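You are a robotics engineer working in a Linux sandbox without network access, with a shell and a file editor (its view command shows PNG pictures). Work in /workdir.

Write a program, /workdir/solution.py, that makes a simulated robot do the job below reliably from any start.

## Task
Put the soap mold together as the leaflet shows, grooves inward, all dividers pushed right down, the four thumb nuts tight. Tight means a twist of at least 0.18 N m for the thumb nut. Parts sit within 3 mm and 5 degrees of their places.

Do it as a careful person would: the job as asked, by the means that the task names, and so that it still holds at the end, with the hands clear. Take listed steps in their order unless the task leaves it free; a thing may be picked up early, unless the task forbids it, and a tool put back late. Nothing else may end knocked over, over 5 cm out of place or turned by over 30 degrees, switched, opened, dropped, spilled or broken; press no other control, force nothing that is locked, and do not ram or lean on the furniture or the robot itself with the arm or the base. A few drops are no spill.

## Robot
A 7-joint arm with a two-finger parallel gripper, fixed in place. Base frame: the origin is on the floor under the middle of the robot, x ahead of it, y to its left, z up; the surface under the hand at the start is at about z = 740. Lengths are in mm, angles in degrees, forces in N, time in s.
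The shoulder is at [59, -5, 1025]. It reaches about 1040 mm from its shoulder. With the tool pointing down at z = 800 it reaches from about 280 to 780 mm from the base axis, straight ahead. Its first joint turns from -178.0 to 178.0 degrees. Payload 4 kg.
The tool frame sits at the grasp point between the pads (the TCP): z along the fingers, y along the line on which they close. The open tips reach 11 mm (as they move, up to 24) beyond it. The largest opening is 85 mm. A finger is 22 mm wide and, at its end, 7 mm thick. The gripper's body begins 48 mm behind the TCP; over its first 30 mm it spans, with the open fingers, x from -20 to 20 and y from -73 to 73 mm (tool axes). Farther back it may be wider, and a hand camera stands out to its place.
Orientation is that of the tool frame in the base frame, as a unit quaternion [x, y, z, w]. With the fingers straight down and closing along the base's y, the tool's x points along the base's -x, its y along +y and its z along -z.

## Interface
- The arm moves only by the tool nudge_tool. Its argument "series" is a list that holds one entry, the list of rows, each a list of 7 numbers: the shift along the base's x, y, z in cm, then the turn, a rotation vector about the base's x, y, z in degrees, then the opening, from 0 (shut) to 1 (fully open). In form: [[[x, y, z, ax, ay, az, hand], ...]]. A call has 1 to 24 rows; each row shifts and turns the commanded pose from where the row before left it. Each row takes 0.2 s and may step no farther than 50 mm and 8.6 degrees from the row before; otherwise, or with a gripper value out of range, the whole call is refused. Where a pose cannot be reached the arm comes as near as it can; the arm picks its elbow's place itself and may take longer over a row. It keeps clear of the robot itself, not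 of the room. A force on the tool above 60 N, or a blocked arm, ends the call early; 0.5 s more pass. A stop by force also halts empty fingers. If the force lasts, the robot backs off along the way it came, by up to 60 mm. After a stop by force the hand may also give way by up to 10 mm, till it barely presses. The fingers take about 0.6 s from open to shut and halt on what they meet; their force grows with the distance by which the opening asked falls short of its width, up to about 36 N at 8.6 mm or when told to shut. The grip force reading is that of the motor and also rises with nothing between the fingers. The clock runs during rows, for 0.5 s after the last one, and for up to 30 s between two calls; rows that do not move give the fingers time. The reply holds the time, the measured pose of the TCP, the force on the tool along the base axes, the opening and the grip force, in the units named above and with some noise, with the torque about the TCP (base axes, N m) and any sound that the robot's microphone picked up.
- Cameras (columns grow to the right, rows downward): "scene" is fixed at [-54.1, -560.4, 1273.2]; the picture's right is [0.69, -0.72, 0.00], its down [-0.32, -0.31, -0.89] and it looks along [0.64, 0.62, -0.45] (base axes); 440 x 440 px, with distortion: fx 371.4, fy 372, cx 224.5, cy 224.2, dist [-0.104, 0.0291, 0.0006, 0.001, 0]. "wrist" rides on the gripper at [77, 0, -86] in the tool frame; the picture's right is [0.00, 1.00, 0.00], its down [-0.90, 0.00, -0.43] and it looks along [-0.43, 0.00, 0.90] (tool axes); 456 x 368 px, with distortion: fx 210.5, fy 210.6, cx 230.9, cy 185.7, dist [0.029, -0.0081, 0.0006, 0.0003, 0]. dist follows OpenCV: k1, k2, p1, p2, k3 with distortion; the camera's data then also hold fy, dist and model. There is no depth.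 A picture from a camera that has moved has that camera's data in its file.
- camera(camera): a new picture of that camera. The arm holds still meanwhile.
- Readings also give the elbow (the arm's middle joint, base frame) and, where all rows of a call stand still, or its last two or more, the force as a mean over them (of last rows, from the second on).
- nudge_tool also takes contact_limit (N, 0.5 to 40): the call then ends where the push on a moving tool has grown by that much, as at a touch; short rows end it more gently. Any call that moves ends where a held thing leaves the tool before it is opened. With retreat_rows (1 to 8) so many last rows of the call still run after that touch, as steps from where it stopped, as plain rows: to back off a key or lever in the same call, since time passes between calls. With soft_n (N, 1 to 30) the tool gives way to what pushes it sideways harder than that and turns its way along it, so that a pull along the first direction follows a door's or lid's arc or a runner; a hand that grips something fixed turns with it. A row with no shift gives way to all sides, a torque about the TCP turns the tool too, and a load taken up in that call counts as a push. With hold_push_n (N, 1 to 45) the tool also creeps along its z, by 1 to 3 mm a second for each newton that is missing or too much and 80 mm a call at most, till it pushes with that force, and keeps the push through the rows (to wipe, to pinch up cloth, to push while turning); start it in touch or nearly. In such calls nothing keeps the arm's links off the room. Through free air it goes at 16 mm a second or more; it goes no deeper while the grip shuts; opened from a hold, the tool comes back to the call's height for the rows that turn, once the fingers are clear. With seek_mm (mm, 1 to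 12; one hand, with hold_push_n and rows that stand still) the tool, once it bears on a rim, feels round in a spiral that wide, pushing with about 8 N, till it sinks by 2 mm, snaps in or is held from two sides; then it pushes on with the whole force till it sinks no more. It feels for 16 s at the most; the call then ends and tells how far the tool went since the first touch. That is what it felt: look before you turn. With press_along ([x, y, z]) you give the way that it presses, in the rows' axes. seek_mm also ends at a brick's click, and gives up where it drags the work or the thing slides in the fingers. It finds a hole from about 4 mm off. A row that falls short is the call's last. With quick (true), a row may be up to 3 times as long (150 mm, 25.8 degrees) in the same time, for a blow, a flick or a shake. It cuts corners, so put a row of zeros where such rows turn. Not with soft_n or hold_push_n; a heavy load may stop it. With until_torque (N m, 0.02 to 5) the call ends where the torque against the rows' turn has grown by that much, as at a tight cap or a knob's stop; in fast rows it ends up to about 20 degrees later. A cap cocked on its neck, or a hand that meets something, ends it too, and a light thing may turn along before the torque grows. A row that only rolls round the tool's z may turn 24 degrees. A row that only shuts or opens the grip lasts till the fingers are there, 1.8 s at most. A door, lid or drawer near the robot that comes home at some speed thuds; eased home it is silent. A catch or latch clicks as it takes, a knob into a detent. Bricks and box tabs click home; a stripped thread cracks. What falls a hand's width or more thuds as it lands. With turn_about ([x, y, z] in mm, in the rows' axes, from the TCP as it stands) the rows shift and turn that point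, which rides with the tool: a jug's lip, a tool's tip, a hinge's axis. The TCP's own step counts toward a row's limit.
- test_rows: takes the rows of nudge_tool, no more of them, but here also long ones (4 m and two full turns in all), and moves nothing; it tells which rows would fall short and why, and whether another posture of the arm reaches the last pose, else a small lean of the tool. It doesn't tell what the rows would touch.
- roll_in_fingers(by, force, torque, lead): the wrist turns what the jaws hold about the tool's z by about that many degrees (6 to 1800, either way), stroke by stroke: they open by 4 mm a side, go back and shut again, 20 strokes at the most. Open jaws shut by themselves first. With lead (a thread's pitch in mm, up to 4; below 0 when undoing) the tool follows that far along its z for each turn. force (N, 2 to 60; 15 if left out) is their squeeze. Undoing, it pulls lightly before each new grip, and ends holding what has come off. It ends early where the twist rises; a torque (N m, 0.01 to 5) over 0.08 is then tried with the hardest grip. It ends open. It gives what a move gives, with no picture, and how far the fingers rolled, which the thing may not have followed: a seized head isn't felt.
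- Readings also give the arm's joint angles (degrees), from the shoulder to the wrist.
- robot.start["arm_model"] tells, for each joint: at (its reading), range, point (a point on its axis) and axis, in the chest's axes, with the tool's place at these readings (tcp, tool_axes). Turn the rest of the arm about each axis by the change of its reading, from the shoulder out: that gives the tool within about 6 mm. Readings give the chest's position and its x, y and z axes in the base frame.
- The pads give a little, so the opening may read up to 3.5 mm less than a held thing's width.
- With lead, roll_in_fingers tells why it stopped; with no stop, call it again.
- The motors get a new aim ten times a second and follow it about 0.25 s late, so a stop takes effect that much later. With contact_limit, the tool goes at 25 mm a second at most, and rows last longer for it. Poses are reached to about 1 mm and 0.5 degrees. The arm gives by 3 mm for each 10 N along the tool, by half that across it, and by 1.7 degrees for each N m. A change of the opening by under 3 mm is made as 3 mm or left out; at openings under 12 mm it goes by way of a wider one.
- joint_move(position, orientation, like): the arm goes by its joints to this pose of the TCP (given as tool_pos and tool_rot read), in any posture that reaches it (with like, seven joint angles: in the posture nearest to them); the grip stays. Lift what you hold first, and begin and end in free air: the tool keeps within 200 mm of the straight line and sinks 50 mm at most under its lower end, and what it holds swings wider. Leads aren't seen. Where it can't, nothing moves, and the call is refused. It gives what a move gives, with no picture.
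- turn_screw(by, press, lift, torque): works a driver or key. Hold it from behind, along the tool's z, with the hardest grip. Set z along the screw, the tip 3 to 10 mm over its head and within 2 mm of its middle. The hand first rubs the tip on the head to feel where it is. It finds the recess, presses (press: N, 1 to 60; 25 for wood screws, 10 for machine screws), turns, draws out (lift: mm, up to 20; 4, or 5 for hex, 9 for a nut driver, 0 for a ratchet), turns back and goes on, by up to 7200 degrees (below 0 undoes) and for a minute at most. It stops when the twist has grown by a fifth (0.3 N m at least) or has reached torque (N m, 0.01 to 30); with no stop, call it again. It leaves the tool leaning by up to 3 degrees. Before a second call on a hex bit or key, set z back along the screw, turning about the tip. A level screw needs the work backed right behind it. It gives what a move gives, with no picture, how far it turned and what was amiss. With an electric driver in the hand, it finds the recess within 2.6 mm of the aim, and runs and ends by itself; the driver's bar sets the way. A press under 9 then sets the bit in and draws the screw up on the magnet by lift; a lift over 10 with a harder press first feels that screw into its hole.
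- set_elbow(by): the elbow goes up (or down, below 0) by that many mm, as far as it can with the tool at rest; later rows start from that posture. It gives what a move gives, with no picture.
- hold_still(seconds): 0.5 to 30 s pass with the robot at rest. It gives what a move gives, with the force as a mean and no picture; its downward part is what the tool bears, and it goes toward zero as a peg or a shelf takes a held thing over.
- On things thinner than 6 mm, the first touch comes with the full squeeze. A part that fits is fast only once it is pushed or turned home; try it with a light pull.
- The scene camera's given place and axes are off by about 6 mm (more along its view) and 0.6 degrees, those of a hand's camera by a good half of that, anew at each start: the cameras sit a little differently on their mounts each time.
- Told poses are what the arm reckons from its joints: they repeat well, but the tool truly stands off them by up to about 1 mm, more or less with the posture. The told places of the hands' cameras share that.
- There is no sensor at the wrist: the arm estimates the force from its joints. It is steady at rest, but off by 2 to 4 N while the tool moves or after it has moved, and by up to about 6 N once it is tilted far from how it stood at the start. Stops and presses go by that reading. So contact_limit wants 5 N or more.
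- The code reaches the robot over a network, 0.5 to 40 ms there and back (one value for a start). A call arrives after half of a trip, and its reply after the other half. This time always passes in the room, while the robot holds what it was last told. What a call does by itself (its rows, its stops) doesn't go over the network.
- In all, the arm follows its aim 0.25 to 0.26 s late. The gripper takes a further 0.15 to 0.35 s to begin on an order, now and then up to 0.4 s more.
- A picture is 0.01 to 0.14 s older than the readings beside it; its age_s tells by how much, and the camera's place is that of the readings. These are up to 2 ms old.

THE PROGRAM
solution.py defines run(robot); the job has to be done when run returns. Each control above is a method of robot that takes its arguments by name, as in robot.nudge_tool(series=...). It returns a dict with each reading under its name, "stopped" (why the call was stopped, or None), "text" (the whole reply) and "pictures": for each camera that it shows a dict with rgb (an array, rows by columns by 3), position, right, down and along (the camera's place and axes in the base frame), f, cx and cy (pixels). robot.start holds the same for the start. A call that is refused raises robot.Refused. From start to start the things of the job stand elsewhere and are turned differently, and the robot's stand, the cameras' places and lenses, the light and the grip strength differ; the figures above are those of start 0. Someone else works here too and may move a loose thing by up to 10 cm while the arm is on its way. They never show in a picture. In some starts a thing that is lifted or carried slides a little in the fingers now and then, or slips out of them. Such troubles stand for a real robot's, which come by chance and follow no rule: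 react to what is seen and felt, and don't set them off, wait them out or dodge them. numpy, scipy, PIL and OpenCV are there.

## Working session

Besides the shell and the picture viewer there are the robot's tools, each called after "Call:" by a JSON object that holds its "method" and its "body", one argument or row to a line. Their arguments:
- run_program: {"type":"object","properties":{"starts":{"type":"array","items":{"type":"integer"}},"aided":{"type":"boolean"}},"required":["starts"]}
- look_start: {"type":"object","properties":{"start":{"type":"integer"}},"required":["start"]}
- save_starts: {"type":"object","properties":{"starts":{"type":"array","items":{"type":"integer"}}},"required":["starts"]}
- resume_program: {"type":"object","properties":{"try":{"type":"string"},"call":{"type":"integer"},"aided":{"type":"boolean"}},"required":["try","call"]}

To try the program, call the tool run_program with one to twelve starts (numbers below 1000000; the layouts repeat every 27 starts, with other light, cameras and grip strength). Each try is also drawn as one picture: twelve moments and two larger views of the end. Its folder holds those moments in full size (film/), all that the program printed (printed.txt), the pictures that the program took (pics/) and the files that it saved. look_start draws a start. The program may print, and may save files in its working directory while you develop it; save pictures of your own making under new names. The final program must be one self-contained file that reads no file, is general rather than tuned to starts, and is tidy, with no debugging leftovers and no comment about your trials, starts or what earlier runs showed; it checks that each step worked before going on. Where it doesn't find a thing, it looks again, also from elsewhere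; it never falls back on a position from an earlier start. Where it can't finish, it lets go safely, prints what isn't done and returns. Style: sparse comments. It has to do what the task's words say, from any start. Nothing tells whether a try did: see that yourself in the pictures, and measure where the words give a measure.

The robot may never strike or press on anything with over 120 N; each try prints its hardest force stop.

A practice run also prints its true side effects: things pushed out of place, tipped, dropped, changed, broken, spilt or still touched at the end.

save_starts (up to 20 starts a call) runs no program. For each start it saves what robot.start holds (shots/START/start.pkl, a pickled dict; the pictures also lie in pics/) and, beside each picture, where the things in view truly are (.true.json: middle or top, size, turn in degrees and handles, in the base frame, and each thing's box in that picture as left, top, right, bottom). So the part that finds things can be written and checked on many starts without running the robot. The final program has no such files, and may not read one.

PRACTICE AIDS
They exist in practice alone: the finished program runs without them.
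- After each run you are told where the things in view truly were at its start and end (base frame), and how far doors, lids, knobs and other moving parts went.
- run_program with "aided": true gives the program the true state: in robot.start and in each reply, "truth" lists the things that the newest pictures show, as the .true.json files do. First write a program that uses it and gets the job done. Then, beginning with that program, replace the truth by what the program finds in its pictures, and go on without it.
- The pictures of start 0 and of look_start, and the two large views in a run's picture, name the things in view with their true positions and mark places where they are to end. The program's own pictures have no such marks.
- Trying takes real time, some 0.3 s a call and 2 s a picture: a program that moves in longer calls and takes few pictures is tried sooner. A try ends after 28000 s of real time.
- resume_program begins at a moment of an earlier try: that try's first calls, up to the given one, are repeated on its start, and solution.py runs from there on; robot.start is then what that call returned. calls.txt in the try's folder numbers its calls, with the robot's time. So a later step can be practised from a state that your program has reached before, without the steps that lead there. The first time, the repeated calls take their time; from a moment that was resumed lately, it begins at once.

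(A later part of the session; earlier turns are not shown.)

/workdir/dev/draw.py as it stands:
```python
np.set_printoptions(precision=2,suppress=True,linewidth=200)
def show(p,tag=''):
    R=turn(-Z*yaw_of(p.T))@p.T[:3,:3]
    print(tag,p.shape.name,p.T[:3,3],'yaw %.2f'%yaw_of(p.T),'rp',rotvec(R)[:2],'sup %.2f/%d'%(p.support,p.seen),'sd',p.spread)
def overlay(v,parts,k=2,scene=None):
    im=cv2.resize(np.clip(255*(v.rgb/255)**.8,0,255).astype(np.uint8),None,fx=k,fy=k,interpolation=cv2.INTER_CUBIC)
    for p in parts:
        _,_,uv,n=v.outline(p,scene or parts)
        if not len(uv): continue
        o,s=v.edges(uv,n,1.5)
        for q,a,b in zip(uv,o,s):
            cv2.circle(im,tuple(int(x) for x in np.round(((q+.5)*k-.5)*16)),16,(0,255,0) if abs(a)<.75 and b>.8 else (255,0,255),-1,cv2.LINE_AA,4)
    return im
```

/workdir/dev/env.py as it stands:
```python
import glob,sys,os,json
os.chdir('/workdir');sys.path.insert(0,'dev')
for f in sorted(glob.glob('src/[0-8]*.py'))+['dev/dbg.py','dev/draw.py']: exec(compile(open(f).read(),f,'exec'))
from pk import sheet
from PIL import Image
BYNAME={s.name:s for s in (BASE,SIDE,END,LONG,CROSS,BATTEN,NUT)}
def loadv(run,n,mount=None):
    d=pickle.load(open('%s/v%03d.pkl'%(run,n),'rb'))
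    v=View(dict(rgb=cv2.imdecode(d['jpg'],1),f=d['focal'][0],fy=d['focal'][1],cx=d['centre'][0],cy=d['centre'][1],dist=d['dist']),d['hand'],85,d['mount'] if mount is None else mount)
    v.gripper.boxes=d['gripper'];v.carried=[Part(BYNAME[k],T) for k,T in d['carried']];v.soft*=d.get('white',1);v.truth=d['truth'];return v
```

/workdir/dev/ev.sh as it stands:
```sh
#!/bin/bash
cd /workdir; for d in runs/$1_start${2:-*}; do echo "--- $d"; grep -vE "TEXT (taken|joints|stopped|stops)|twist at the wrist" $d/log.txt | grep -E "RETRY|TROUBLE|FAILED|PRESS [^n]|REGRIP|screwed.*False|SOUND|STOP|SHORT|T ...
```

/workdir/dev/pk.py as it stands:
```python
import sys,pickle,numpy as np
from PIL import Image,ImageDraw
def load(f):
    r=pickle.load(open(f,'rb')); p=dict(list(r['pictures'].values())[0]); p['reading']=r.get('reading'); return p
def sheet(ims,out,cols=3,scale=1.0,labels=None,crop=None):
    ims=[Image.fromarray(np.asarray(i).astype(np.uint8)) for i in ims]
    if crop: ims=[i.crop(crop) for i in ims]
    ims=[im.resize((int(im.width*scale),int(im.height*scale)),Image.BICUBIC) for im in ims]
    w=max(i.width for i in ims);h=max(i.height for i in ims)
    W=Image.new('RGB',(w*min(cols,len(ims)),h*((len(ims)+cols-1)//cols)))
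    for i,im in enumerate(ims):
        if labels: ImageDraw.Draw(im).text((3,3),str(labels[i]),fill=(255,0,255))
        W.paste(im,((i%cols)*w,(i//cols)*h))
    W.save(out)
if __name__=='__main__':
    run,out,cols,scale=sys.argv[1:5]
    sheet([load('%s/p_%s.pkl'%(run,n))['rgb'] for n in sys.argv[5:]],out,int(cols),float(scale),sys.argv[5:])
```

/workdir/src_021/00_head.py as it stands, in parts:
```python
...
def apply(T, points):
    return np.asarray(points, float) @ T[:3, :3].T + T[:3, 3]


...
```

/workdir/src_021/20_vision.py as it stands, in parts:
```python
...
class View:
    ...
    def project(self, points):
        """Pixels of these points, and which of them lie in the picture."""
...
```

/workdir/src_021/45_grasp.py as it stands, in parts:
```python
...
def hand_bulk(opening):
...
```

```bash
cd /workdir && sed -n '/=== seat 0/,/INJECT/p' runs/021_start1/log.txt | grep -v "view \|  cand" | cut -c1-220 | head -30
```

```text
  41 === seat 0 side call 28 [10.6, 34.0, -46.9, 101.6, 56.9, 43.8, -67.8]
  58   near side [514.4 296.1 748.9] yaw 179.94 rp [-0.1 -0.2] sup 0.91/311 | true d [-0.5  0.1  0.4] yaw -180 tilt 0
  58   level side [514.3 296.1 748.9] yaw 179.96 rp [-0. -0.] sup 0.90/312 | true d [-0.7  0.1  0.4] yaw -180 tilt 0 0.3
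  58   plan [ 40.46  -0.    50.    31.26  -0.   177.27] 29.0
  61   above side [514.8 296.3 748.5] yaw 179.94 rp [-0.   0.1] sup 0.99/92 | true d [-0.2  0.3 -0. ] yaw -180 tilt 0
  61   found side [514.5 296.2 749. ] yaw -179.97 rp [-0.  0.] sup 0.91/404 | true d [-0.5  0.2  0.5] yaw -180 tilt 0
  65   gripped [474. 297. 808.] err [-0.03  0.84  9.06] [ 0.1  -0.26 -0.01] F [0.9, -0.3, -0.4] [-0.08, -0.06, 0.14] w 29.1 0.1 stopped in row 5: the force on the tool changed by as much as was asked; the commanded pose 
  67 RETRY the fingers did not get hold of the side
  67 === seat 0 side call 38 [20.5, 38.1, -34.0, 106.7, 58.3, 41.2, -91.9]
  73   track mold [550.2  96.3 748.9] yaw -89.90 rp [-0.  0.] sup 0.66/704 | true d [ 0.3  0.2 -0.1] yaw -90 tilt 0 moved [-0.44 -0.06 -0.03 -0.02  0.01  0.01]
  73    base base [550.3  96.2 749. ] yaw -89.91 rp [-0.  0.] sup 0.65/703 | true d [ 0.3  0.2 -0. ] yaw -90 tilt 0
  73    high
  78   near side [514.6 296.4 748.4] yaw 179.96 rp [-0.   0.3] sup 0.86/317 | true d [-0.6  0.4 -0.1] yaw 180 tilt 0
  78   level side [514.6 296.3 748.9] yaw 179.97 rp [-0.  0.] sup 0.88/317 | true d [-0.4  0.3  0.4] yaw 180 tilt 0 0.3
  78   plan [ 40.46  -0.    50.    31.26  -0.   177.27] 29.0
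  81   above side [514.9 296.3 748.3] yaw 179.97 rp [-0.  0.] sup 1.00/93 | true d [-0.1  0.3 -0.2] yaw 180 tilt 0
  81   found side [514.7 296.3 748.6] yaw 179.97 rp [-0.  0.] sup 0.90/408 | true d [-0.3  0.3  0.1] yaw 180 tilt 0
  84   gripped [474.3 296.3 808.4] err [0.07 0.03 9.83] [-0.03  0.1   0.14] F [0.1, -1.0, -1.3] [0.16, -0.14, 0.13] w 29.1 0.0 stopped in row 5: the force on the tool changed by as much as was asked; the commanded pose n
  86 RETRY the fingers did not get hold of the side
  86 === seat 0 side call 54 [22.6, 37.4, -31.2, 106.9, 57.0, 39.8, -91.2]
  92   track mold [550.1  96.1 748.9] yaw -89.87 rp [-0.  0.] sup 0.69/700 | true d [ 0.1  0.1 -0.1] yaw -90 tilt 0 moved [ 0.1  -0.15 -0.08 -0.    0.01  0.04]
  92    base base [550.2  96.1 749. ] yaw -89.88 rp [-0.  0.] sup 0.67/699 | true d [ 0.2  0.1 -0. ] yaw -90 tilt 0
  92    high
  97   near side [514.4 296.1 749.3] yaw -179.91 rp [-0.   0.3] sup 0.88/314 | true d [-0.7  0.1  0.8] yaw 180 tilt 0
  97   level side [514.5 296.1 749.2] yaw -179.92 rp [-0.  0.] sup 0.89/314 | true d [-0.5  0.1  0.7] yaw 180 tilt 0 0.3
  97   plan [ 40.46  -0.    50.    31.26  -0.   177.27] 29.0
 100   above side [514.8 296.2 748.6] yaw -179.88 rp [0. 0.] sup 0.98/93 | true d [-0.2  0.2  0.1] yaw 180 tilt 0
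 100   found side [514.6 296.2 748.8] yaw -179.89 rp [-0.  0.] sup 0.91/407 | true d [-0.4  0.2  0.3] yaw 180 tilt 0
 103   gripped [473.9 295.5 808. ] err [-0.24 -0.65  9.18] [ 0.22  0.1  -0.07] F [1.7, 0.2, 1.4] [-0.11, 0.24, -0.01] w 29.1 0.0 stopped in row 5: the force on the tool changed by as much as was asked; the commanded pose
 105 RETRY the fingers did not get hold of the side
```

```bash
cd /workdir && sed -n '/=== seat 1/,$p' runs/021_start6/log.txt | grep -v "  cand\|  base base\|  high\|loose\| nut \|feel 70\|feel 51" | awk '$1>=225 && $1<=700' | sed -E "s/\{'name': '[a-z ]*', //; s/'size': \[[^]]*\], //; s/ +/ /g" | cut -c1-175 | grep -v "view" | head -70; grep -c "feel" runs/021_start6/log.txt
```

```text
 229 pulled [498.8 221.9 812.5] err [ 4. -0.2 0.4] [ 0.3 -0.27 -0.02] F [6.7, 1.4, 0.8] [-0.07, 0.27, -0.03] w 20.0 22.1 
 238 track mold [590.3 194.4 749. ] yaw -89.75 rp [-0. 0.] sup 0.77/1013 | true d [-1.7 0.4 0. ] yaw -90 tilt 0 moved [-1.03 -0.01 0.04 -0.03 0.01 0.33]
 243 near side [623.2 449. 749. ] yaw -0.01 rp [1.2 0.2] sup 0.56/355 | true d [0.2 0.5 0.5] yaw 0 tilt 0
 243 level side [623.2 448.2 748.8] yaw -0.03 rp [ 0. -0.] sup 0.66/283 | true d [0.2 0.2 0.3] yaw 0 tilt 0 0.3
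 243 plan [ 33.56 0. 37.17 0. -10. 0. ] 36.0
 246 above side [623. 448.8 748.7] yaw -0.12 rp [ 0. -0.1] sup 0.95/124 | true d [-0.1 0.8 0.2] yaw 0 tilt 0
 246 found side [623. 448.8 748.5] yaw -0.08 rp [ 0. -0.] sup 0.73/407 | true d [-0. 0.7 -0. ] yaw 0 tilt 0
 251 gripped [656.9 448.6 785.4] err [ 0.38 -0.09 -0.26] [ 0.1 0.03 -0.02] F [3.9, 0.4, 1.5] [0.05, 0.67, 0.16] w 20.0 23.1 
 257 true 'centre': [684.0, 206.0, 905.0], 'yaw': 90.0, 'tilt': 0, 'foot_top_z': [882.0, 928.0]} mine [683.23 206.75 904.3 ]
 257 stayed mold [588.9 194.8 749. ] yaw -89.76 rp [-0. -0.] sup 0.94/254 | true d [-3.1 0.8 0. ] yaw -90 tilt 0 moved [-0.49 -1.4 -0.01 -0.01 -0.01 -0.02]
 261 settle [-0.55 0.79 0.6 0.17 0.25 0.19] slid -0.7 F [-0.3 -1.4 6. ]
 273 step 58.0 lag [-0.83 -0.47] F [ 6. 0. -1.1]
 281 step 39.0 lag [5.8 6.89] F [-0.2 1.6 7.4]
 281 FAILED 'centre': [683.0, 194.0, 832.0], 'yaw': 90.0, 'tilt': 4, 'foot_top_z': [800.0, 864.0]} mine [682.73 194.94 834.88]
 286 STOP stopped in row 13: the held thing left the tool; the commanded pose is now the measured one
 286 RETRY a part slipped out of the fingers
 286 === seat 1 side call 183 [25.8, 29.4, -1.2, 83.2, 1.6, 57.6, -5.7]
 292 track mold [589.9 194.4 749. ] yaw -89.64 rp [-0. -0.] sup 0.08/1021 | true d [ 55.9 -43.6 0. ] yaw -147 tilt 0 moved [-0.05 -0.43 0.01 -0. -0. 0.1 ]
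 292 track mold [532.9 237.7 748.5] yaw -147.33 rp [-0.1 -0. ] sup 0.76/855 | true d [-1.1 -0.3 -0.5] yaw -147 tilt 0 moved [-43.63 -57.26 -0.56 -0.12 0.04 -57.59]
 297 track mold [533.8 237.4 748.9] yaw -147.35 rp [-0. -0.1] sup 0.80/893 | true d [-0.2 -0.6 -0.1] yaw -147 tilt 0 moved [-0.57 0.8 -0.12 -0.04 -0.07 -0.02]
 302 fallen side [615.5 185.3 767. ] yaw -147.11 rp [-4.3 0.4] sup 0.53/752 | true d [33.3 23.8 0.5] yaw 33 tilt 0 0.53
 302 DROPPED [552.6 242.8 966.2] side [615.5 185.3 767. ] yaw -147.11 rp [-4.3 0.4] sup 0.53/752 | true d [33.3 23.8 0.5] yaw 33 tilt 0
 324 near side [616.4 184. 764.9] yaw -147.45 rp [-2.8 -0.5] sup 0.51/285 | true d [34.2 23.2 -1.7] yaw 33 tilt 0
 326 near side [615.5 184.3 767.2] yaw -147.46 rp [-3.9 -0.4] sup 0.50/321 | true d [33.4 23.1 0.7] yaw 33 tilt 0
 329 near side [616.9 182.1 767.4] yaw 32.58 rp [0.3 0.7] sup 0.56/522 | true d [34.2 22.1 0.9] yaw 33 tilt 0
 332 near side [617.4 182. 767.4] yaw -147.45 rp [-0.5 -0.4] sup 0.48/292 | true d [34.6 21.9 0.9] yaw 33 tilt 0
 332 RETRY the side is not where it was
 332 === seat 1 side call 217 [21.3, 23.9, 5.8, 120.9, 8.9, 10.7, -17.7]
 338 track mold [533.5 237.4 748.9] yaw -147.31 rp [-0. -0.1] sup 0.78/882 | true d [-0.4 -0.6 -0.1] yaw -147 tilt 0 moved [ 0.13 0.18 -0.12 -0.04 -0.06 0.05]
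 356 fallen side [579.6 163.9 769.4] yaw 31.93 rp [4.6 1.3] sup 0.59/1131 | true d [-2. 2.7 2.8] yaw 33 tilt 0 0.59
 390 near side [579.4 163.5 768.8] yaw 32.02 rp [5.6 2.2] sup 0.46/332 | true d [-1.8 2.1 2.2] yaw 33 tilt 0
 393 near side [580.8 162. 765.9] yaw -147.59 rp [-4.4 -0.2] sup 0.61/290 | true d [-1.2 0.6 -0.7] yaw 33 tilt 0
 393 level side [581.2 161.9 766.1] yaw -147.56 rp [-4. -0.2] sup 0.60/277 | true d [-0.9 0.6 -0.5] yaw 33 tilt 0 5
 393 plan [-38.28 0. 38. -31.26 0. 177.27] 36.0
 397 above side [580.7 162.4 766.6] yaw -147.52 rp [-4. -0.5] sup 0.66/172 | true d [-1.3 1.1 0.1] yaw 33 tilt 0
 397 found side [580.9 162.5 767. ] yaw -147.54 rp [-4.2 -0.4] sup 0.67/487 | true d [-1.1 1.3 0.4] yaw 33 tilt 0
 402 gripped [615.6 179.3 804.5] err [ 0.68 -1.6 -0.14] [-0.57 -0.39 0.13] F [0.6, -2.8, 0.4] [-0.15, 0.14, 0.19] w 20.0 23.1 
 405 STOP stopped in row 6: the held thing left the tool; the commanded pose is now the measured one
 405 RETRY a part slipped out of the fingers
 405 === seat 1 side call 256 [15.1, 59.7, -11.5, 34.6, 9.4, 104.1, -1.3]
 411 track mold [533.6 238.2 749. ] yaw -147.38 rp [0. 0.] sup 0.18/887 | true d [-30.4 16.2 0. ] yaw -156 tilt 0 moved [-0.47 -0.36 0.01 0.01 0. -0.11]
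 411 track mold [564. 222.4 748.1] yaw -156.43 rp [ 0.1 -0.1] sup 0.78/905 | true d [ 0. 0.5 -0.9] yaw -156 tilt 0 moved [-17.52 29.37 -0.91 0.1 -0.09 -9.16]
 415 track mold [563.4 222.7 749. ] yaw -156.31 rp [-0. 0.] sup 0.74/820 | true d [-0.6 0.7 0. ] yaw -156 tilt 0 moved [ 0.46 -0.48 0.02 -0.03 0.03 0.11]
 420 fallen side [608.7 150.6 791.2] yaw 22.87 rp [-4.2 1.7] sup 0.35/793 | true d [ 6.7 15.3 24.7] yaw 24 tilt 0 0.32
 420 DROPPED [611.6 178.4 924.4]
 454 fallen side [600.5 138.3 767.1] yaw 23.59 rp [1.8 0. ] sup 0.74/922 | true d [-1.2 0.7 0.6] yaw 24 tilt 0 0.74
 486 near side [601.3 137.5 767.6] yaw 23.62 rp [0.3 1.1] sup 0.80/376 | true d [-0.3 0.6 1.1] yaw 24 tilt 0
 486 level side [601.2 137.5 766.9] yaw 23.70 rp [0. 0.] sup 0.82/377 | true d [-0.7 0.5 0.4] yaw 24 tilt 0 0.3
 486 plan [35. 0. 35.6 0. 0. 0. ] 36.0
 489 above side [601.4 137.5 766.3] yaw 23.59 rp [-0. 0.1] sup 0.86/118 | true d [-0.6 0.5 -0.2] yaw 24 tilt 0
 489 found side [601.4 137.5 766.4] yaw 23.63 rp [0. 0.1] sup 0.82/466 | true d [-0.6 0.5 -0.1] yaw 24 tilt 0
 494 gripped [634. 150.9 802.7] err [ 0.51 -0.64 0.74] [-0.02 -0.07 0.02] F [-0.3, 1.8, -1.9] [0.23, -0.05, 0.06] w 20.0 22.6 
 496 true 'centre': [611.0, 142.0, 897.0], 'yaw': 24.0, 'tilt': 12, 'foot_top_z': [844.0, 950.0]} mine [611.64 143.17 904.29]
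 496 stayed mold [565.3 225. 749.1] yaw -154.94 rp [-0. -0.] sup 0.32/142 | true d [-7.7 -2. 0.1] yaw -154 tilt 0 moved [-2.93 -1.16 0. -0. -0. 1.43]
 500 track mold [565.9 225.7 749.1] yaw -154.76 rp [0. 0.] sup 0.51/754 | true d [-7.1 -1.2 0.1] yaw -154 tilt 0 moved [-3.83 -1.53 -0.01 0.03 0.01 1.61]
 502 true 'centre': [616.0, 147.0, 896.0], 'yaw': 26.0, 'tilt': 12, 'foot_top_z': [843.0, 949.0]} mine [616.96 148.01 903.19]
 502 stayed mold [566.4 225.9 749. ] yaw -154.34 rp [-0. -0.] sup 0.42/216 | true d [-6.6 -1.1 -0. ] yaw -154 tilt 0 moved [-0.35 -0.41 -0. -0. -0. 0.06]
 506 settle [-0.21 0.02 0.47 -0.09 0.08 0.06] slid 0.3 F [-1.7 -1.1 10.1]
 664 FAILED 'centre': [607.0, 143.0, 859.0], 'yaw': 27.0, 'tilt': 0, 'foot_top_z': [837.0, 882.0]} mine [607.83 144.49 855.27]
 668 track mold [567.5 224.8 748.9] yaw -154.57 rp [-0. -0.] sup 0.57/743 | true d [-5.5 -2.2 -0.1] yaw -154 tilt 0 moved [-0.9 1.05 -0.06 -0.01 -0.01 -0.17]
 670 true 'centre': [616.0, 145.0, 907.0], 'yaw': 26.0, 'tilt': 1, 'foot_top_z': [881.0, 933.0]} mine [617.82 145.94 902.6 ]
 670 stayed mold [565.7 224.6 749. ] yaw -154.30 rp [0. 0.] sup 0.45/187 | true d [-7.3 -2.4 0. ] yaw -154 tilt 0 moved [ 1.18 -0.74 0.02 0.01 0. 0.15]
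 675 settle [ 0.33 -0.23 4.73 0.31 -0.25 -0.03] slid -4.6 F [-1.5 -0.7 9.2]
 680 REGRIP 20.0
 684 settle [-0.24 0.33 0.25 -0.02 0.08 -0.02] slid -0.2 F [-1.2 -1.5 8.6]
212
```

```bash
cd /workdir && awk '$1>=257 && $1<=287' runs/021_start6/log.txt | sed -E "s/\{'name': '[a-z ]*', //; s/'size': \[[^]]*\], //; s/ +/ /g" | cut -c1-175; echo; grep -B28 -A3 -m1 "FAILED" runs/019_start5/log.txt | sed -E "s/\{'name': '[a-z ]*', //; s/'size': \[[^]]*\], //; s/ +/ /g" | cut -c1-150; ls runs/021_start6 | head -5
```

```text
 257 view 40 call 160
 257 true 'centre': [684.0, 206.0, 905.0], 'yaw': 90.0, 'tilt': 0, 'foot_top_z': [882.0, 928.0]} mine [683.23 206.75 904.3 ]
 257 stayed mold [588.9 194.8 749. ] yaw -89.76 rp [-0. -0.] sup 0.94/254 | true d [-3.1 0.8 0. ] yaw -90 tilt 0 moved [-0.49 -1.4 -0.01 -0.01 -0.01 -0.02]
 261 settle [-0.55 0.79 0.6 0.17 0.25 0.19] slid -0.7 F [-0.3 -1.4 6. ]
 267 feel 70.0 0 -3.3 [0. 0.] lag [0.47 0.55] F [ 2.9 0.3 -2.2]
 268 feel 70.0 0 -6.0 [0. 0.] lag [-0.45 0.23] F [ 2.7 0.1 -3.4]
 270 feel 70.0 1 -3.3 [0. 0.] lag [-0.14 0.79] F [ 3.4 0.6 -2.2]
 271 feel 70.0 1 -6.0 [0. 0.] lag [-0.13 0.23] F [ 4.4 -0.9 -1.3]
 273 step 58.0 lag [-0.83 -0.47] F [ 6. 0. -1.1]
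 276 feel 51.0 0 -3.3 [0. 0.] lag [ 0.52 -0.89] F [ 3.4 0.8 -1.2]
 277 feel 51.0 0 -6.0 [0. 0.] lag [ 0.02 -0.03] F [ 4. -0.6 -1.1]
 279 feel 51.0 1 -3.3 [0. 0.] lag [-0.65 0.31] F [ 2.5 0. -1.1]
 280 feel 51.0 1 -6.0 [0. 0.] lag [-0.2 0.89] F [ 2.6 2. -1.8]
 281 step 39.0 lag [5.8 6.89] F [-0.2 1.6 7.4]
 281 view 41 call 181
 281 FAILED 'centre': [683.0, 194.0, 832.0], 'yaw': 90.0, 'tilt': 4, 'foot_top_z': [800.0, 864.0]} mine [682.73 194.94 834.88]
 286 STOP stopped in row 13: the held thing left the tool; the commanded pose is now the measured one
 286 RETRY a part slipped out of the fingers
 286 === seat 1 side call 183 [25.8, 29.4, -1.2, 83.2, 1.6, 57.6, -5.7]

 130 feel 70.0 0 -3.3 [2.55 2.55] lag [ 1.72 -0.86] F [-0.1 0.9 0. ]
 132 feel 70.0 0 -3.3 [ 3.48 -0.93] lag [ 1.61 -1.21] F [ 1.2 0.6 -0.1]
 135 feel 70.0 0 -3.3 [ 0.93 -3.48] lag [ 1.62 -1.23] F [-0.6 2.3 -0.2]
 137 feel 70.0 0 -3.3 [-2.55 -2.55] lag [ 1.65 -1.56] F [-3.1 3. 1.9]
 140 feel 70.0 0 -3.3 [-2.55 2.55] lag [ 1.38 -1.08] F [0.1 0.6 1.3]
 141 feel 70.0 0 -6.0 [-2.55 2.55] lag [ 3.28 -0.04] F [-0.7 1.2 4.5]
 143 feel 70.0 0 -3.3 [0.93 3.48] lag [ 1.36 -1.06] F [-0.4 0.4 1. ]
 144 feel 70.0 0 -6.0 [0.93 3.48] lag [ 3.39 -0.24] F [-0.7 0.7 5. ]
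 146 feel 70.0 0 -3.3 [3.48 0.93] lag [ 1.91 -1.48] F [ 1.2 -0.3 0. ]
 149 feel 70.0 0 -3.3 [ 2.55 -2.55] lag [ 1.47 -1.25] F [0.7 0.6 1.5]
 150 feel 70.0 0 -6.0 [ 2.55 -2.55] lag [ 3.43 -0.89] F [0. 1.2 5.1]
 152 feel 70.0 0 -3.3 [-0.93 -3.48] lag [ 1.35 -1.88] F [0.9 1.7 0.7]
 153 feel 70.0 0 -6.0 [-0.93 -3.48] lag [ 3.33 -0.42] F [-1.1 1.9 4.5]
 155 feel 70.0 0 -3.3 [-3.48 -0.93] lag [ 0.77 -1.67] F [ 0.4 -0.3 -0.3]
 156 feel 70.0 0 -6.0 [-3.48 -0.93] lag [ 0.99 -1.53] F [-0.2 0.8 -0.8]
 158 feel 70.0 1 -3.3 [-3.48 0. ] lag [-0.35 -0.77] F [ 1.1 0.3 -0.4]
 159 feel 70.0 1 -6.0 [-3.48 0. ] lag [ 0.39 -0.97] F [ 1.2 0.8 -2. ]
 161 step 58.0 lag [ 0.02 -1.71] F [1.6 2.1 0.6]
 164 feel 51.0 0 -3.3 [-3.48 -0.93] lag [ 1.03 -1.02] F [1.5 0.9 1. ]
 164 feel 51.0 0 -6.0 [-3.48 -0.93] lag [ 0.96 -1.19] F [0.9 0. 0.8]
 167 feel 51.0 1 -3.3 [-3.48 0. ] lag [0.85 1.55] F [-0.7 -0.8 2.4]
 168 feel 51.0 1 -6.0 [-3.48 0. ] lag [0.83 1.31] F [-0.9 0.7 2.3]
 169 step 39.0 lag [0.8 1.64] F [-2.2 1.5 3.1]
 171 sink (0, 0) level 39.9 lag [0. 0.] F [-1.3 1.1 0.5]
 174 sink (0, 0.6) level 39.7 lag [0. 0.] F [-0.8 1.9 1.2]
 176 sink (0, -0.6) level 39.4 lag [0. 0.] F [-0.5 1.9 -0.3]
 178 sink (0.7, 0) level 39.7 lag [0. 0.] F [-0.6 1.5 -0.9]
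 178 view 17 call 101
 178 FAILED 'centre': [507.0, 93.0, 832.0], 'yaw': 91.0, 'tilt': 4, 'foot_top_z': [800.0, 864.0]} mine [506.54 96.63 829.26]
 184 view 18 call 104
 185 view 19 call 106
 185 track mold [599. 95.7 749. ] yaw -88.63 rp [ 0. -0.] sup 0.64/703 | true d [2. 1.7 0. ] yaw -89 tilt 0 moved [ 0.68 -1.19 -0.04 0.02 -0. 0.18]
calls.txt
film
film.png
job_0_28.pkl
job_1_183.pkl
```

```bash
cd /workdir && grep -m2 "loose side" runs/021_start1/log.txt | cut -c1-170; awk '$1>=124 && $1<=200' runs/021_start1/log.txt | grep -E "plan|gripped|cand side|fallen|near|loose side" | sed -E "s/ +/ /g" | cut -c1-170 | head -20; echo; awk '$1>=500 && $1<=552' runs/021_start4/log.txt | grep -v "view\| cand\|high\|base base" | sed -E "s/ +/ /g" | cut -c1-200; grep -A8 -m1 "DRAG" runs/021_start3/log.txt | cut -c1-150; sed -n 2,4p runs/021_start3/calls.txt | cut -c1-300
```

```text
  41   loose side [514.7 296.8 749.3] yaw -179.94 rp [-0.7 -0.2] sup 0.92/1473 | true d [-0.2  0.5  0.8] yaw -180 tilt 0
  41   loose side [634.7 338.6 748.8] yaw 2.80 rp [0.3 0.2] sup 0.79/1227 | true d [-0.2  0.5  0.3] yaw 3 tilt 0
 135 near side [634. 338.5 748.7] yaw 2.85 rp [0.3 0.2] sup 0.86/403 | true d [-0.9 0.4 0.2] yaw 3 tilt 0
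 135 plan [35. 0. 41.6 0. 0. 0. ] 29.0
 143 gripped [669.4 339.6 790.4] err [-0.48 -0.19 -0.27] [-0.17 0.21 -0.16] F [-0.4, 1.0, -0.7] [-0.22, -0.13, -0.07] w 19.8 42.0 
 159 fallen side [483. 186.5 794.7] yaw -50.79 rp [-45.2 4.7] sup 0.42/811 | true d [-20.8 6.6 4.5] yaw -51 tilt 30 0.36
 197 fallen side [524. 198.1 788.1] yaw -50.58 rp [29.7 5.5] sup 0.85/1117 | true d [-0.4 0.6 1.5] yaw -51 tilt 30 0.76
 197 loose side [514.2 296.6 748.8] yaw -179.97 rp [-0. 0.] sup 0.88/408 | true d [-0.8 0.6 0.3] yaw -180 tilt 0
 197 loose side [524. 198.1 788.1] yaw -50.58 rp [29.7 5.5] sup 0.85/1117 | true d [-0.4 0.6 1.5] yaw -51 tilt 30

 512 near cross divider [518.9 -46.5 764.7] yaw 5.48 rp [-90.3 0.1] sup 0.91/328 | true d [-0.3 -0.1 -0.4] yaw 6 tilt 90
 512 level cross divider [518.9 -46.5 764.6] yaw 5.50 rp [-90.5 -0. ] sup 0.90/330 | true d [-0.3 -0.1 -0.6] yaw 6 tilt 90 5
 512 READY cross divider [518.9 -46.5 764.6] yaw 5.50 rp [-90.5 -0. ] sup 0.90/330 | true d [-0.3 -0.1 -0.6] yaw 6 tilt 90 (array([ 0. , -20.74, 22.31, -89.48, 0. , 0. ]), np.float64(61.03452947404665
 516 above cross divider [518.9 -46.5 765. ] yaw 5.62 rp [-90.5 0.2] sup 0.82/128 | true d [-0.3 -0.1 -0.2] yaw 6 tilt 90
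 516 found cross divider [518.9 -46.5 764.9] yaw 5.55 rp [-90.3 0.1] sup 0.87/456 | true d [-0.3 -0.1 -0.2] yaw 6 tilt 90
 522 gripped [516.5 -23.9 776.6] err [-0.29 0.27 -8.97] [-0.22 0.28 0.07] F [-0.4, -0.3, -0.3] [-0.08, 0.01, -0.12] w 44.8 24.5 
 530 laid down [451.3 253.9 833.8] err [0.69 0.55 8.02] [-0.13 0.21 -0.2 ] F [-0.6, -1.3, 3.2] [0.04, -0.11, -0.08] w 44.8 25.3 stopped in row 10: the force on the tool changed by as much as was asked
 533 TEXT heard: thud, thud
 538 near cross divider [463.2 235.2 816.3] yaw 34.29 rp [-94.3 -0.4] sup 0.07/290 | true d [-64.4 371.8 43.6] yaw 0 tilt 0
 543 near cross divider [528.3 213.4 749.6] yaw 94.20 rp [-0.1 0.1] sup 0.39/113 | true d [ 13.3 331.5 1.1] yaw 0 tilt 0
 546 near cross divider [588.8 202.8 749.9] yaw 97.59 rp [-0.2 -1.7] sup 0.29/158 | true d [ 73.8 320.1 1.4] yaw 0 tilt 0
 550 near cross divider [589.1 199.7 748.7] yaw 97.57 rp [-0.2 -1.5] sup 0.25/150 | true d [ 74.1 317.1 0.2] yaw 0 tilt 0
 550 RETRY the cross divider is not where it was
 550 === seat 6 cross divider call 371 [2.0, 31.6, -27.1, 113.3, 57.7, 22.9, -63.8]
 343   DRAG end [614.8 285.3 753.2] yaw -2.66 rp [-89.6  -0. ] sup 0.87/231 | true d [-1.1 -0.2 -0.7] yaw -3 tilt 90 [22.17 20.21  0.  ]
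 353       view 54 call 228
 355       view 55 call 230
 355   track mold [616.6 132.5 749.1] yaw -91.94 rp [0.2 0.1] sup 0.84/1584 | true d [-2.5 -0.6  0.1] yaw -92 tilt 0 moved [ 0.22 -0.64  0.13  0.16  0
 355    base base [617.3 132.5 749. ] yaw -91.87 rp [0. 0.] sup 0.73/372 | true d [-1.7 -0.5 -0. ] yaw -92 tilt 0
 355    high 0.2/0.91 -0.4/0.94 -0.2/0.87
 358       view 56 call 232
 361       view 57 call 234
 361   near end [636.5 305.7 752.2] yaw -2.78 rp [-89.   -0.8] sup 0.11/181 | true d [19.6 20.2 -1.4] yaw -3 tilt 90
2 9.2 s camera
3 11.2 s nudge_tool
4 11.2 s camera
```

```bash
cd /workdir && grep -B1 "above side" runs/021_start1/log.txt | head -2 | cut -c1-80; cat > /tmp/h1.py <<'EOF'
exec(open('/workdir/dev/env.py').read())
v=loadv('runs/021_start1',17);o=2*(v.gripper.boxes[3,0,1]+1.5);print(o)
im=cv2.resize(v.rgb.astype(np.uint8),None,fx=3,fy=3,interpolation=cv2.INTER_CUBIC)
im=np.clip(255*(im/255.)**0.55,0,255).astype(np.uint8)
s=hand_bulk(o)
for b in s.boxes[:6]:
    x=b[1,0];P=np.array([(x,b[0,1],b[1,2]),(x,b[1,1],b[1,2]),(x,b[1,1],b[1,2]-30)]) if b[0,1]>0 else np.array([(x,b[1,1],b[1,2]),(x,b[0,1],b[1,2]),(x,b[0,1],b[1,2]-30)])
    uv=v.project(apply(v.hand,P))[0]*3+1
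    cv2.polylines(im,[np.int32(uv)],False,(255,0,0),1)
Image.fromarray(im[450:]).save('v/a.png')
EOF
python3 /tmp/h1.py
```

```text
  61       view 17 call 34
  61   above side [514.8 296.3 748.5] yaw 179.94 rp [-0.   0.1] sup 0.99/92 | tr
49.9
```

View /workdir/v/a.png

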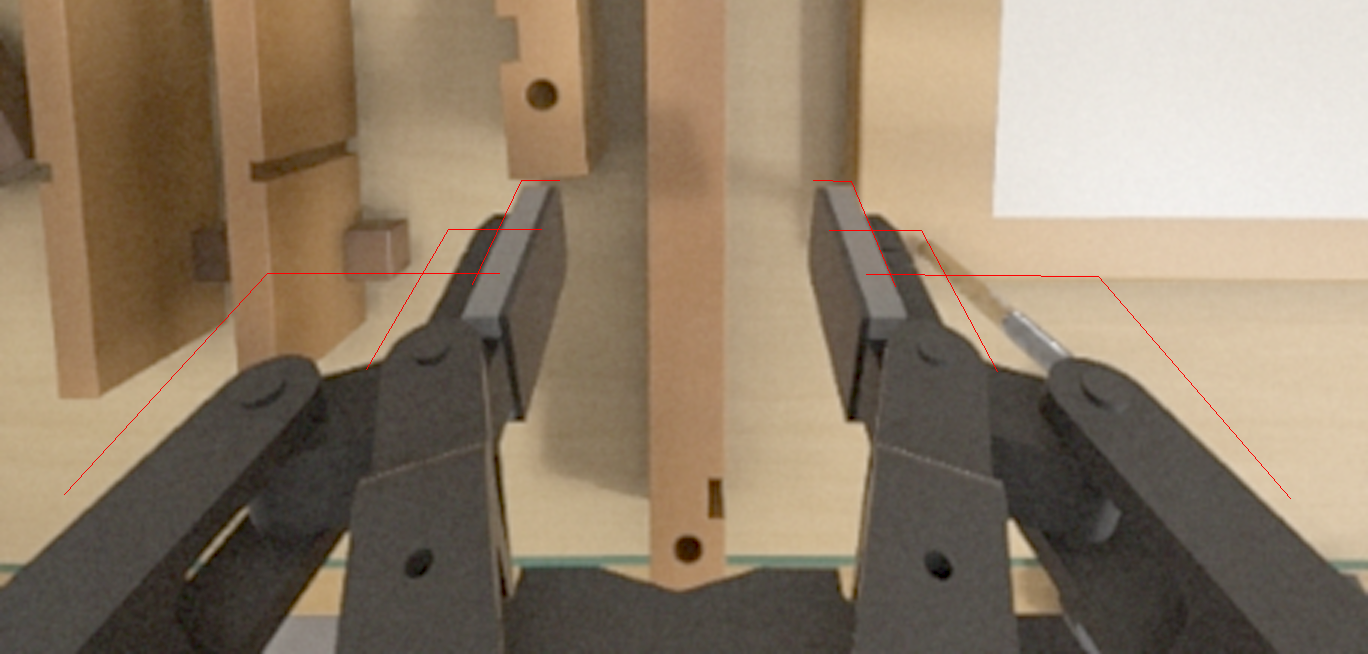

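```bash
cd /workdir && wc -l src/*.py && cat src/00_head.py src/10_shapes.py
```

```text
   69 src/00_head.py
  147 src/10_shapes.py
  185 src/20_vision.py
  250 src/30_search.py
  150 src/40_arm.py
  126 src/45_grasp.py
  940 src/50_job.py
 1867 total
"""Assembles the soap mold: sides, ends, long dividers, cross dividers, battens, thumb nuts.

Parts are found with the wrist camera by fitting their edge models. Lengths are in mm, angles in
degrees, poses are 4 x 4 matrices in the base frame.
"""
from collections import namedtuple
from itertools import islice, product

import cv2
import numpy as np
from scipy.ndimage import gaussian_filter1d
from scipy.spatial.transform import Rotation

X, Y, Z = np.eye(3)


def turn(vector):
    return Rotation.from_rotvec(np.asarray(vector, float), degrees=True).as_matrix()


def rotvec(R):
    return Rotation.from_matrix(R[:3, :3]).as_rotvec(degrees=True)


def pose(p=(0, 0, 0), R=np.eye(3)):
    T = np.eye(4)
    T[:3, :3], T[:3, 3] = R, p
    return T


def flat(x, y, z, yaw=0.0):
    return pose((x, y, z), turn(Z * yaw))


def inv(T):
    return pose(-T[:3, :3].T @ T[:3, 3], T[:3, :3].T)


def apply(T, points):
    return np.asarray(points, float) @ T[:3, :3].T + T[:3, 3]


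def shifted(T, by):
    return pose(T[:3, 3] + by, T[:3, :3])


def heading(v):
    return float(np.degrees(np.arctan2(v[1], v[0])))


def yaw_of(T):
    return heading(T[:3, 0])


def tilt_of(T):
    return float(np.degrees(np.arccos(np.clip(T[2, 2], -1, 1))))


def wrap(angle):
    return (angle + 180) % 360 - 180


def norm(v):
    return float(np.linalg.norm(v))


def unit(v):
    return v / np.maximum(np.linalg.norm(v, axis=-1, keepdims=True), 1e-9)


# ---------------------------------------------------------------- shapes
# A part's origin is the middle of its underside; x runs along it and its grooves face +y.

TABLE_Z, BOARD_Z = 740.0, 749.0
BASE_H, WALL_H, BATTEN_H, NUT_H, RAIL_H = 18.0, 45.0, 10.0, 15.0, 14.0
STUD_X, STUD_Y, STUD_TOP = 129.5, 92.0, 88.0
STUD_STEPS = np.array([STUD_TOP, 69.0])
END_X, LONG_Y, CROSS_X = 115.3, 28.0, 56.0
HOLE_R, NUT_R, COLLAR_R, COLLAR_H = 4.0, 13.7, 7.8, 4.2
LINER = (220.4, 164.4)
STUDS = [(sx * STUD_X, sy * STUD_Y) for sx in (-1, 1) for sy in (-1, 1)]


class Shape:
    """Points on a part's edges with their directions, and boxes that stand for its bulk."""

    def __init__(self, name, length, width, height):
        self.name, self.length, self.width, self.height = name, length, width, height
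        self.points, self.tangents = np.zeros((0, 3)), np.zeros((0, 3))
        self.boxes, self.barrels = np.zeros((0, 2, 3)), []

    def add(self, points, tangents):
        self.points = np.vstack([self.points, points])
        self.tangents = np.vstack([self.tangents, tangents])

    def line(self, a, b):
        a, b = np.array(a, float), np.array(b, float)
        size = norm(b - a)
        count = max(2, int(size / 2 if size < 12 else 3 + size / 5))
        margin = min(1.5, 0.35 * size) / size
        self.add(a + np.linspace(margin, 1 - margin, count)[:, None] * (b - a),
                 np.tile((b - a) / size, (count, 1)))

    def loop(self, corners, z):
        for a, b in zip(corners, corners[1:] + corners[:1]):
            self.line((*a, z), (*b, z))

    def circle(self, x, y, z, radius, count):
        a = np.arange(count) * 2 * np.pi / count
        self.add(np.c_[x + radius * np.cos(a), y + radius * np.sin(a), 0 * a + z],
                 np.c_[-np.sin(a), np.cos(a), 0 * a])

    def prism(self, corners, height):
        self.loop(corners, height)
        self.loop(corners, 0.0)
        for c in corners:
            self.line((*c, 0), (*c, height))

    def box(self, x0, x1, y0, y1, z0, z1):
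        self.boxes = np.r_[self.boxes, [[[x0, y0, z0], [x1, y1, z1]]]]


def rectangle(length, width):
    x, y = length / 2, width / 2
    return [(-x, -y), (x, -y), (x, y), (-x, y)]


def spans(length, gaps, gap):
    cuts = [-length / 2] + [g + s * gap / 2 for g in gaps for s in (-1, 1)] + [length / 2]
    return list(zip(cuts[::2], cuts[1::2]))


def grooved_board(name, length, width, at, groove, depth, holes=()):
    s, y = Shape(name, length, width, WALL_H), width / 2
    corners = rectangle(length, width)[:3]
    for g in (at, -at):
        corners += [(g + groove / 2, y), (g + groove / 2, y - depth),
                    (g - groove / 2, y - depth), (g - groove / 2, y)]
    s.prism(corners + [(-length / 2, y)], WALL_H)
    s.box(-length / 2, length / 2, -y, y - depth, 0, WALL_H)
    for a, b in spans(length, (-at, at), groove):
        s.box(a, b, -y, y, 0, WALL_H)
    for x in holes:
        s.circle(x, 0, WALL_H, HOLE_R, 16)
    return s


def divider(name, length, slots, upward, slot=4.6, width=4.0):
    s, y, half = Shape(name, length, width, WALL_H), width / 2, WALL_H / 2
    cut, whole = (WALL_H, 0.0) if upward else (0.0, WALL_H)
    s.loop(rectangle(length, width), whole)
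    s.box(-length / 2, length / 2, -y, y, min(whole, half), max(whole, half))
    for a, b in spans(length, slots, slot):
        corners = [(a, -y), (b, -y), (b, y), (a, y)]
        s.loop(corners, cut)
        s.box(a, b, -y, y, 0, WALL_H)
        for c in corners:
            s.line((*c, cut), (*c, whole if abs(c[0]) == length / 2 else half))
    return s


def slab(name, length, width, height):
    s = Shape(name, length, width, height)
    s.prism(rectangle(length, width), height)
    s.box(-length / 2, length / 2, -width / 2, width / 2, 0, height)
    return s


def batten_shape():
    s = slab('batten', 204.0, 34.0, BATTEN_H)
    for x in (-STUD_Y, STUD_Y):
        s.circle(x, 0, BATTEN_H, HOLE_R, 16)
    return s


def base_shape():
    s = slab('base', 300.0, 204.0, BASE_H)
    s.loop(rectangle(*LINER), BASE_H + 0.2)
    s.barrels = [(x, y, 3.0, STUD_TOP - 24, STUD_TOP - 3) for x, y in STUDS]
    return s


def nut_shape(hole=3.0):
    s = Shape('nut', 2 * NUT_R, 2 * NUT_R, NUT_H)
    for z, radius in ((0, hole), (0, COLLAR_R), (COLLAR_H, COLLAR_R), (COLLAR_H, NUT_R), (NUT_H, NUT_R), (NUT_H, hole)):
        s.circle(0, 0, z, radius, 6 + int(2 * radius))
    s.barrels = [(0, 0, NUT_R, COLLAR_H + 1.5, NUT_H - 1.5)]
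    for a in np.radians([15, 30, 45, 60, 75]):
        for radius, z0, z1 in ((COLLAR_R, 0, COLLAR_H + 0.2), (NUT_R, COLLAR_H, NUT_H)):
            s.box(-radius * np.cos(a), radius * np.cos(a), -radius * np.sin(a), radius * np.sin(a), z0, z1)
    return s


def blocks(name, boxes):
    s = Shape(name, 0, 0, 0)
    for x0, x1, y0, y1, z0, z1 in boxes:
        s.box(x0, x1, y0, y1, z0, z1)
        s.loop([(x0, y0), (x1, y0), (x1, y1), (x0, y1)], z1)
    return s


# in the frame of the board's top, whose y points away from the robot
BOARD = blocks('board', [(-440, 440, -170, 170, TABLE_Z - BOARD_Z, 0)])
RACKS = blocks('racks', [(x0, x1, s * y - 8, s * y + 8, 0, RAIL_H)
                         for x0, x1, y in ((180, 372, 68), (-375, -290, 60)) for s in (-1, 1)])
RACK_SLOTS = {'end': (-355, -310), 'long divider': (200, 238), 'cross divider': (276, 314, 352)}
TABLE_AREA = (-560, -222, 600, 195)
POSTS = blocks('studs', [(x - 3, x + 3, y - 3, y + 3, 0, STUD_TOP) for x, y in STUDS])
BASE = base_shape()
SIDE = grooved_board('side', 300.0, 20.0, END_X, 11.2, 5.0, (-STUD_X, STUD_X))
END = grooved_board('end', 173.0, 10.0, LONG_Y, 5.0, 3.5)
LONG = divider('long divider', 226.0, (-CROSS_X, 0, CROSS_X), True)
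CROSS = divider('cross divider', 162.0, (-LONG_Y, LONG_Y), False)
BATTEN = batten_shape()
NUT = nut_shape()
```

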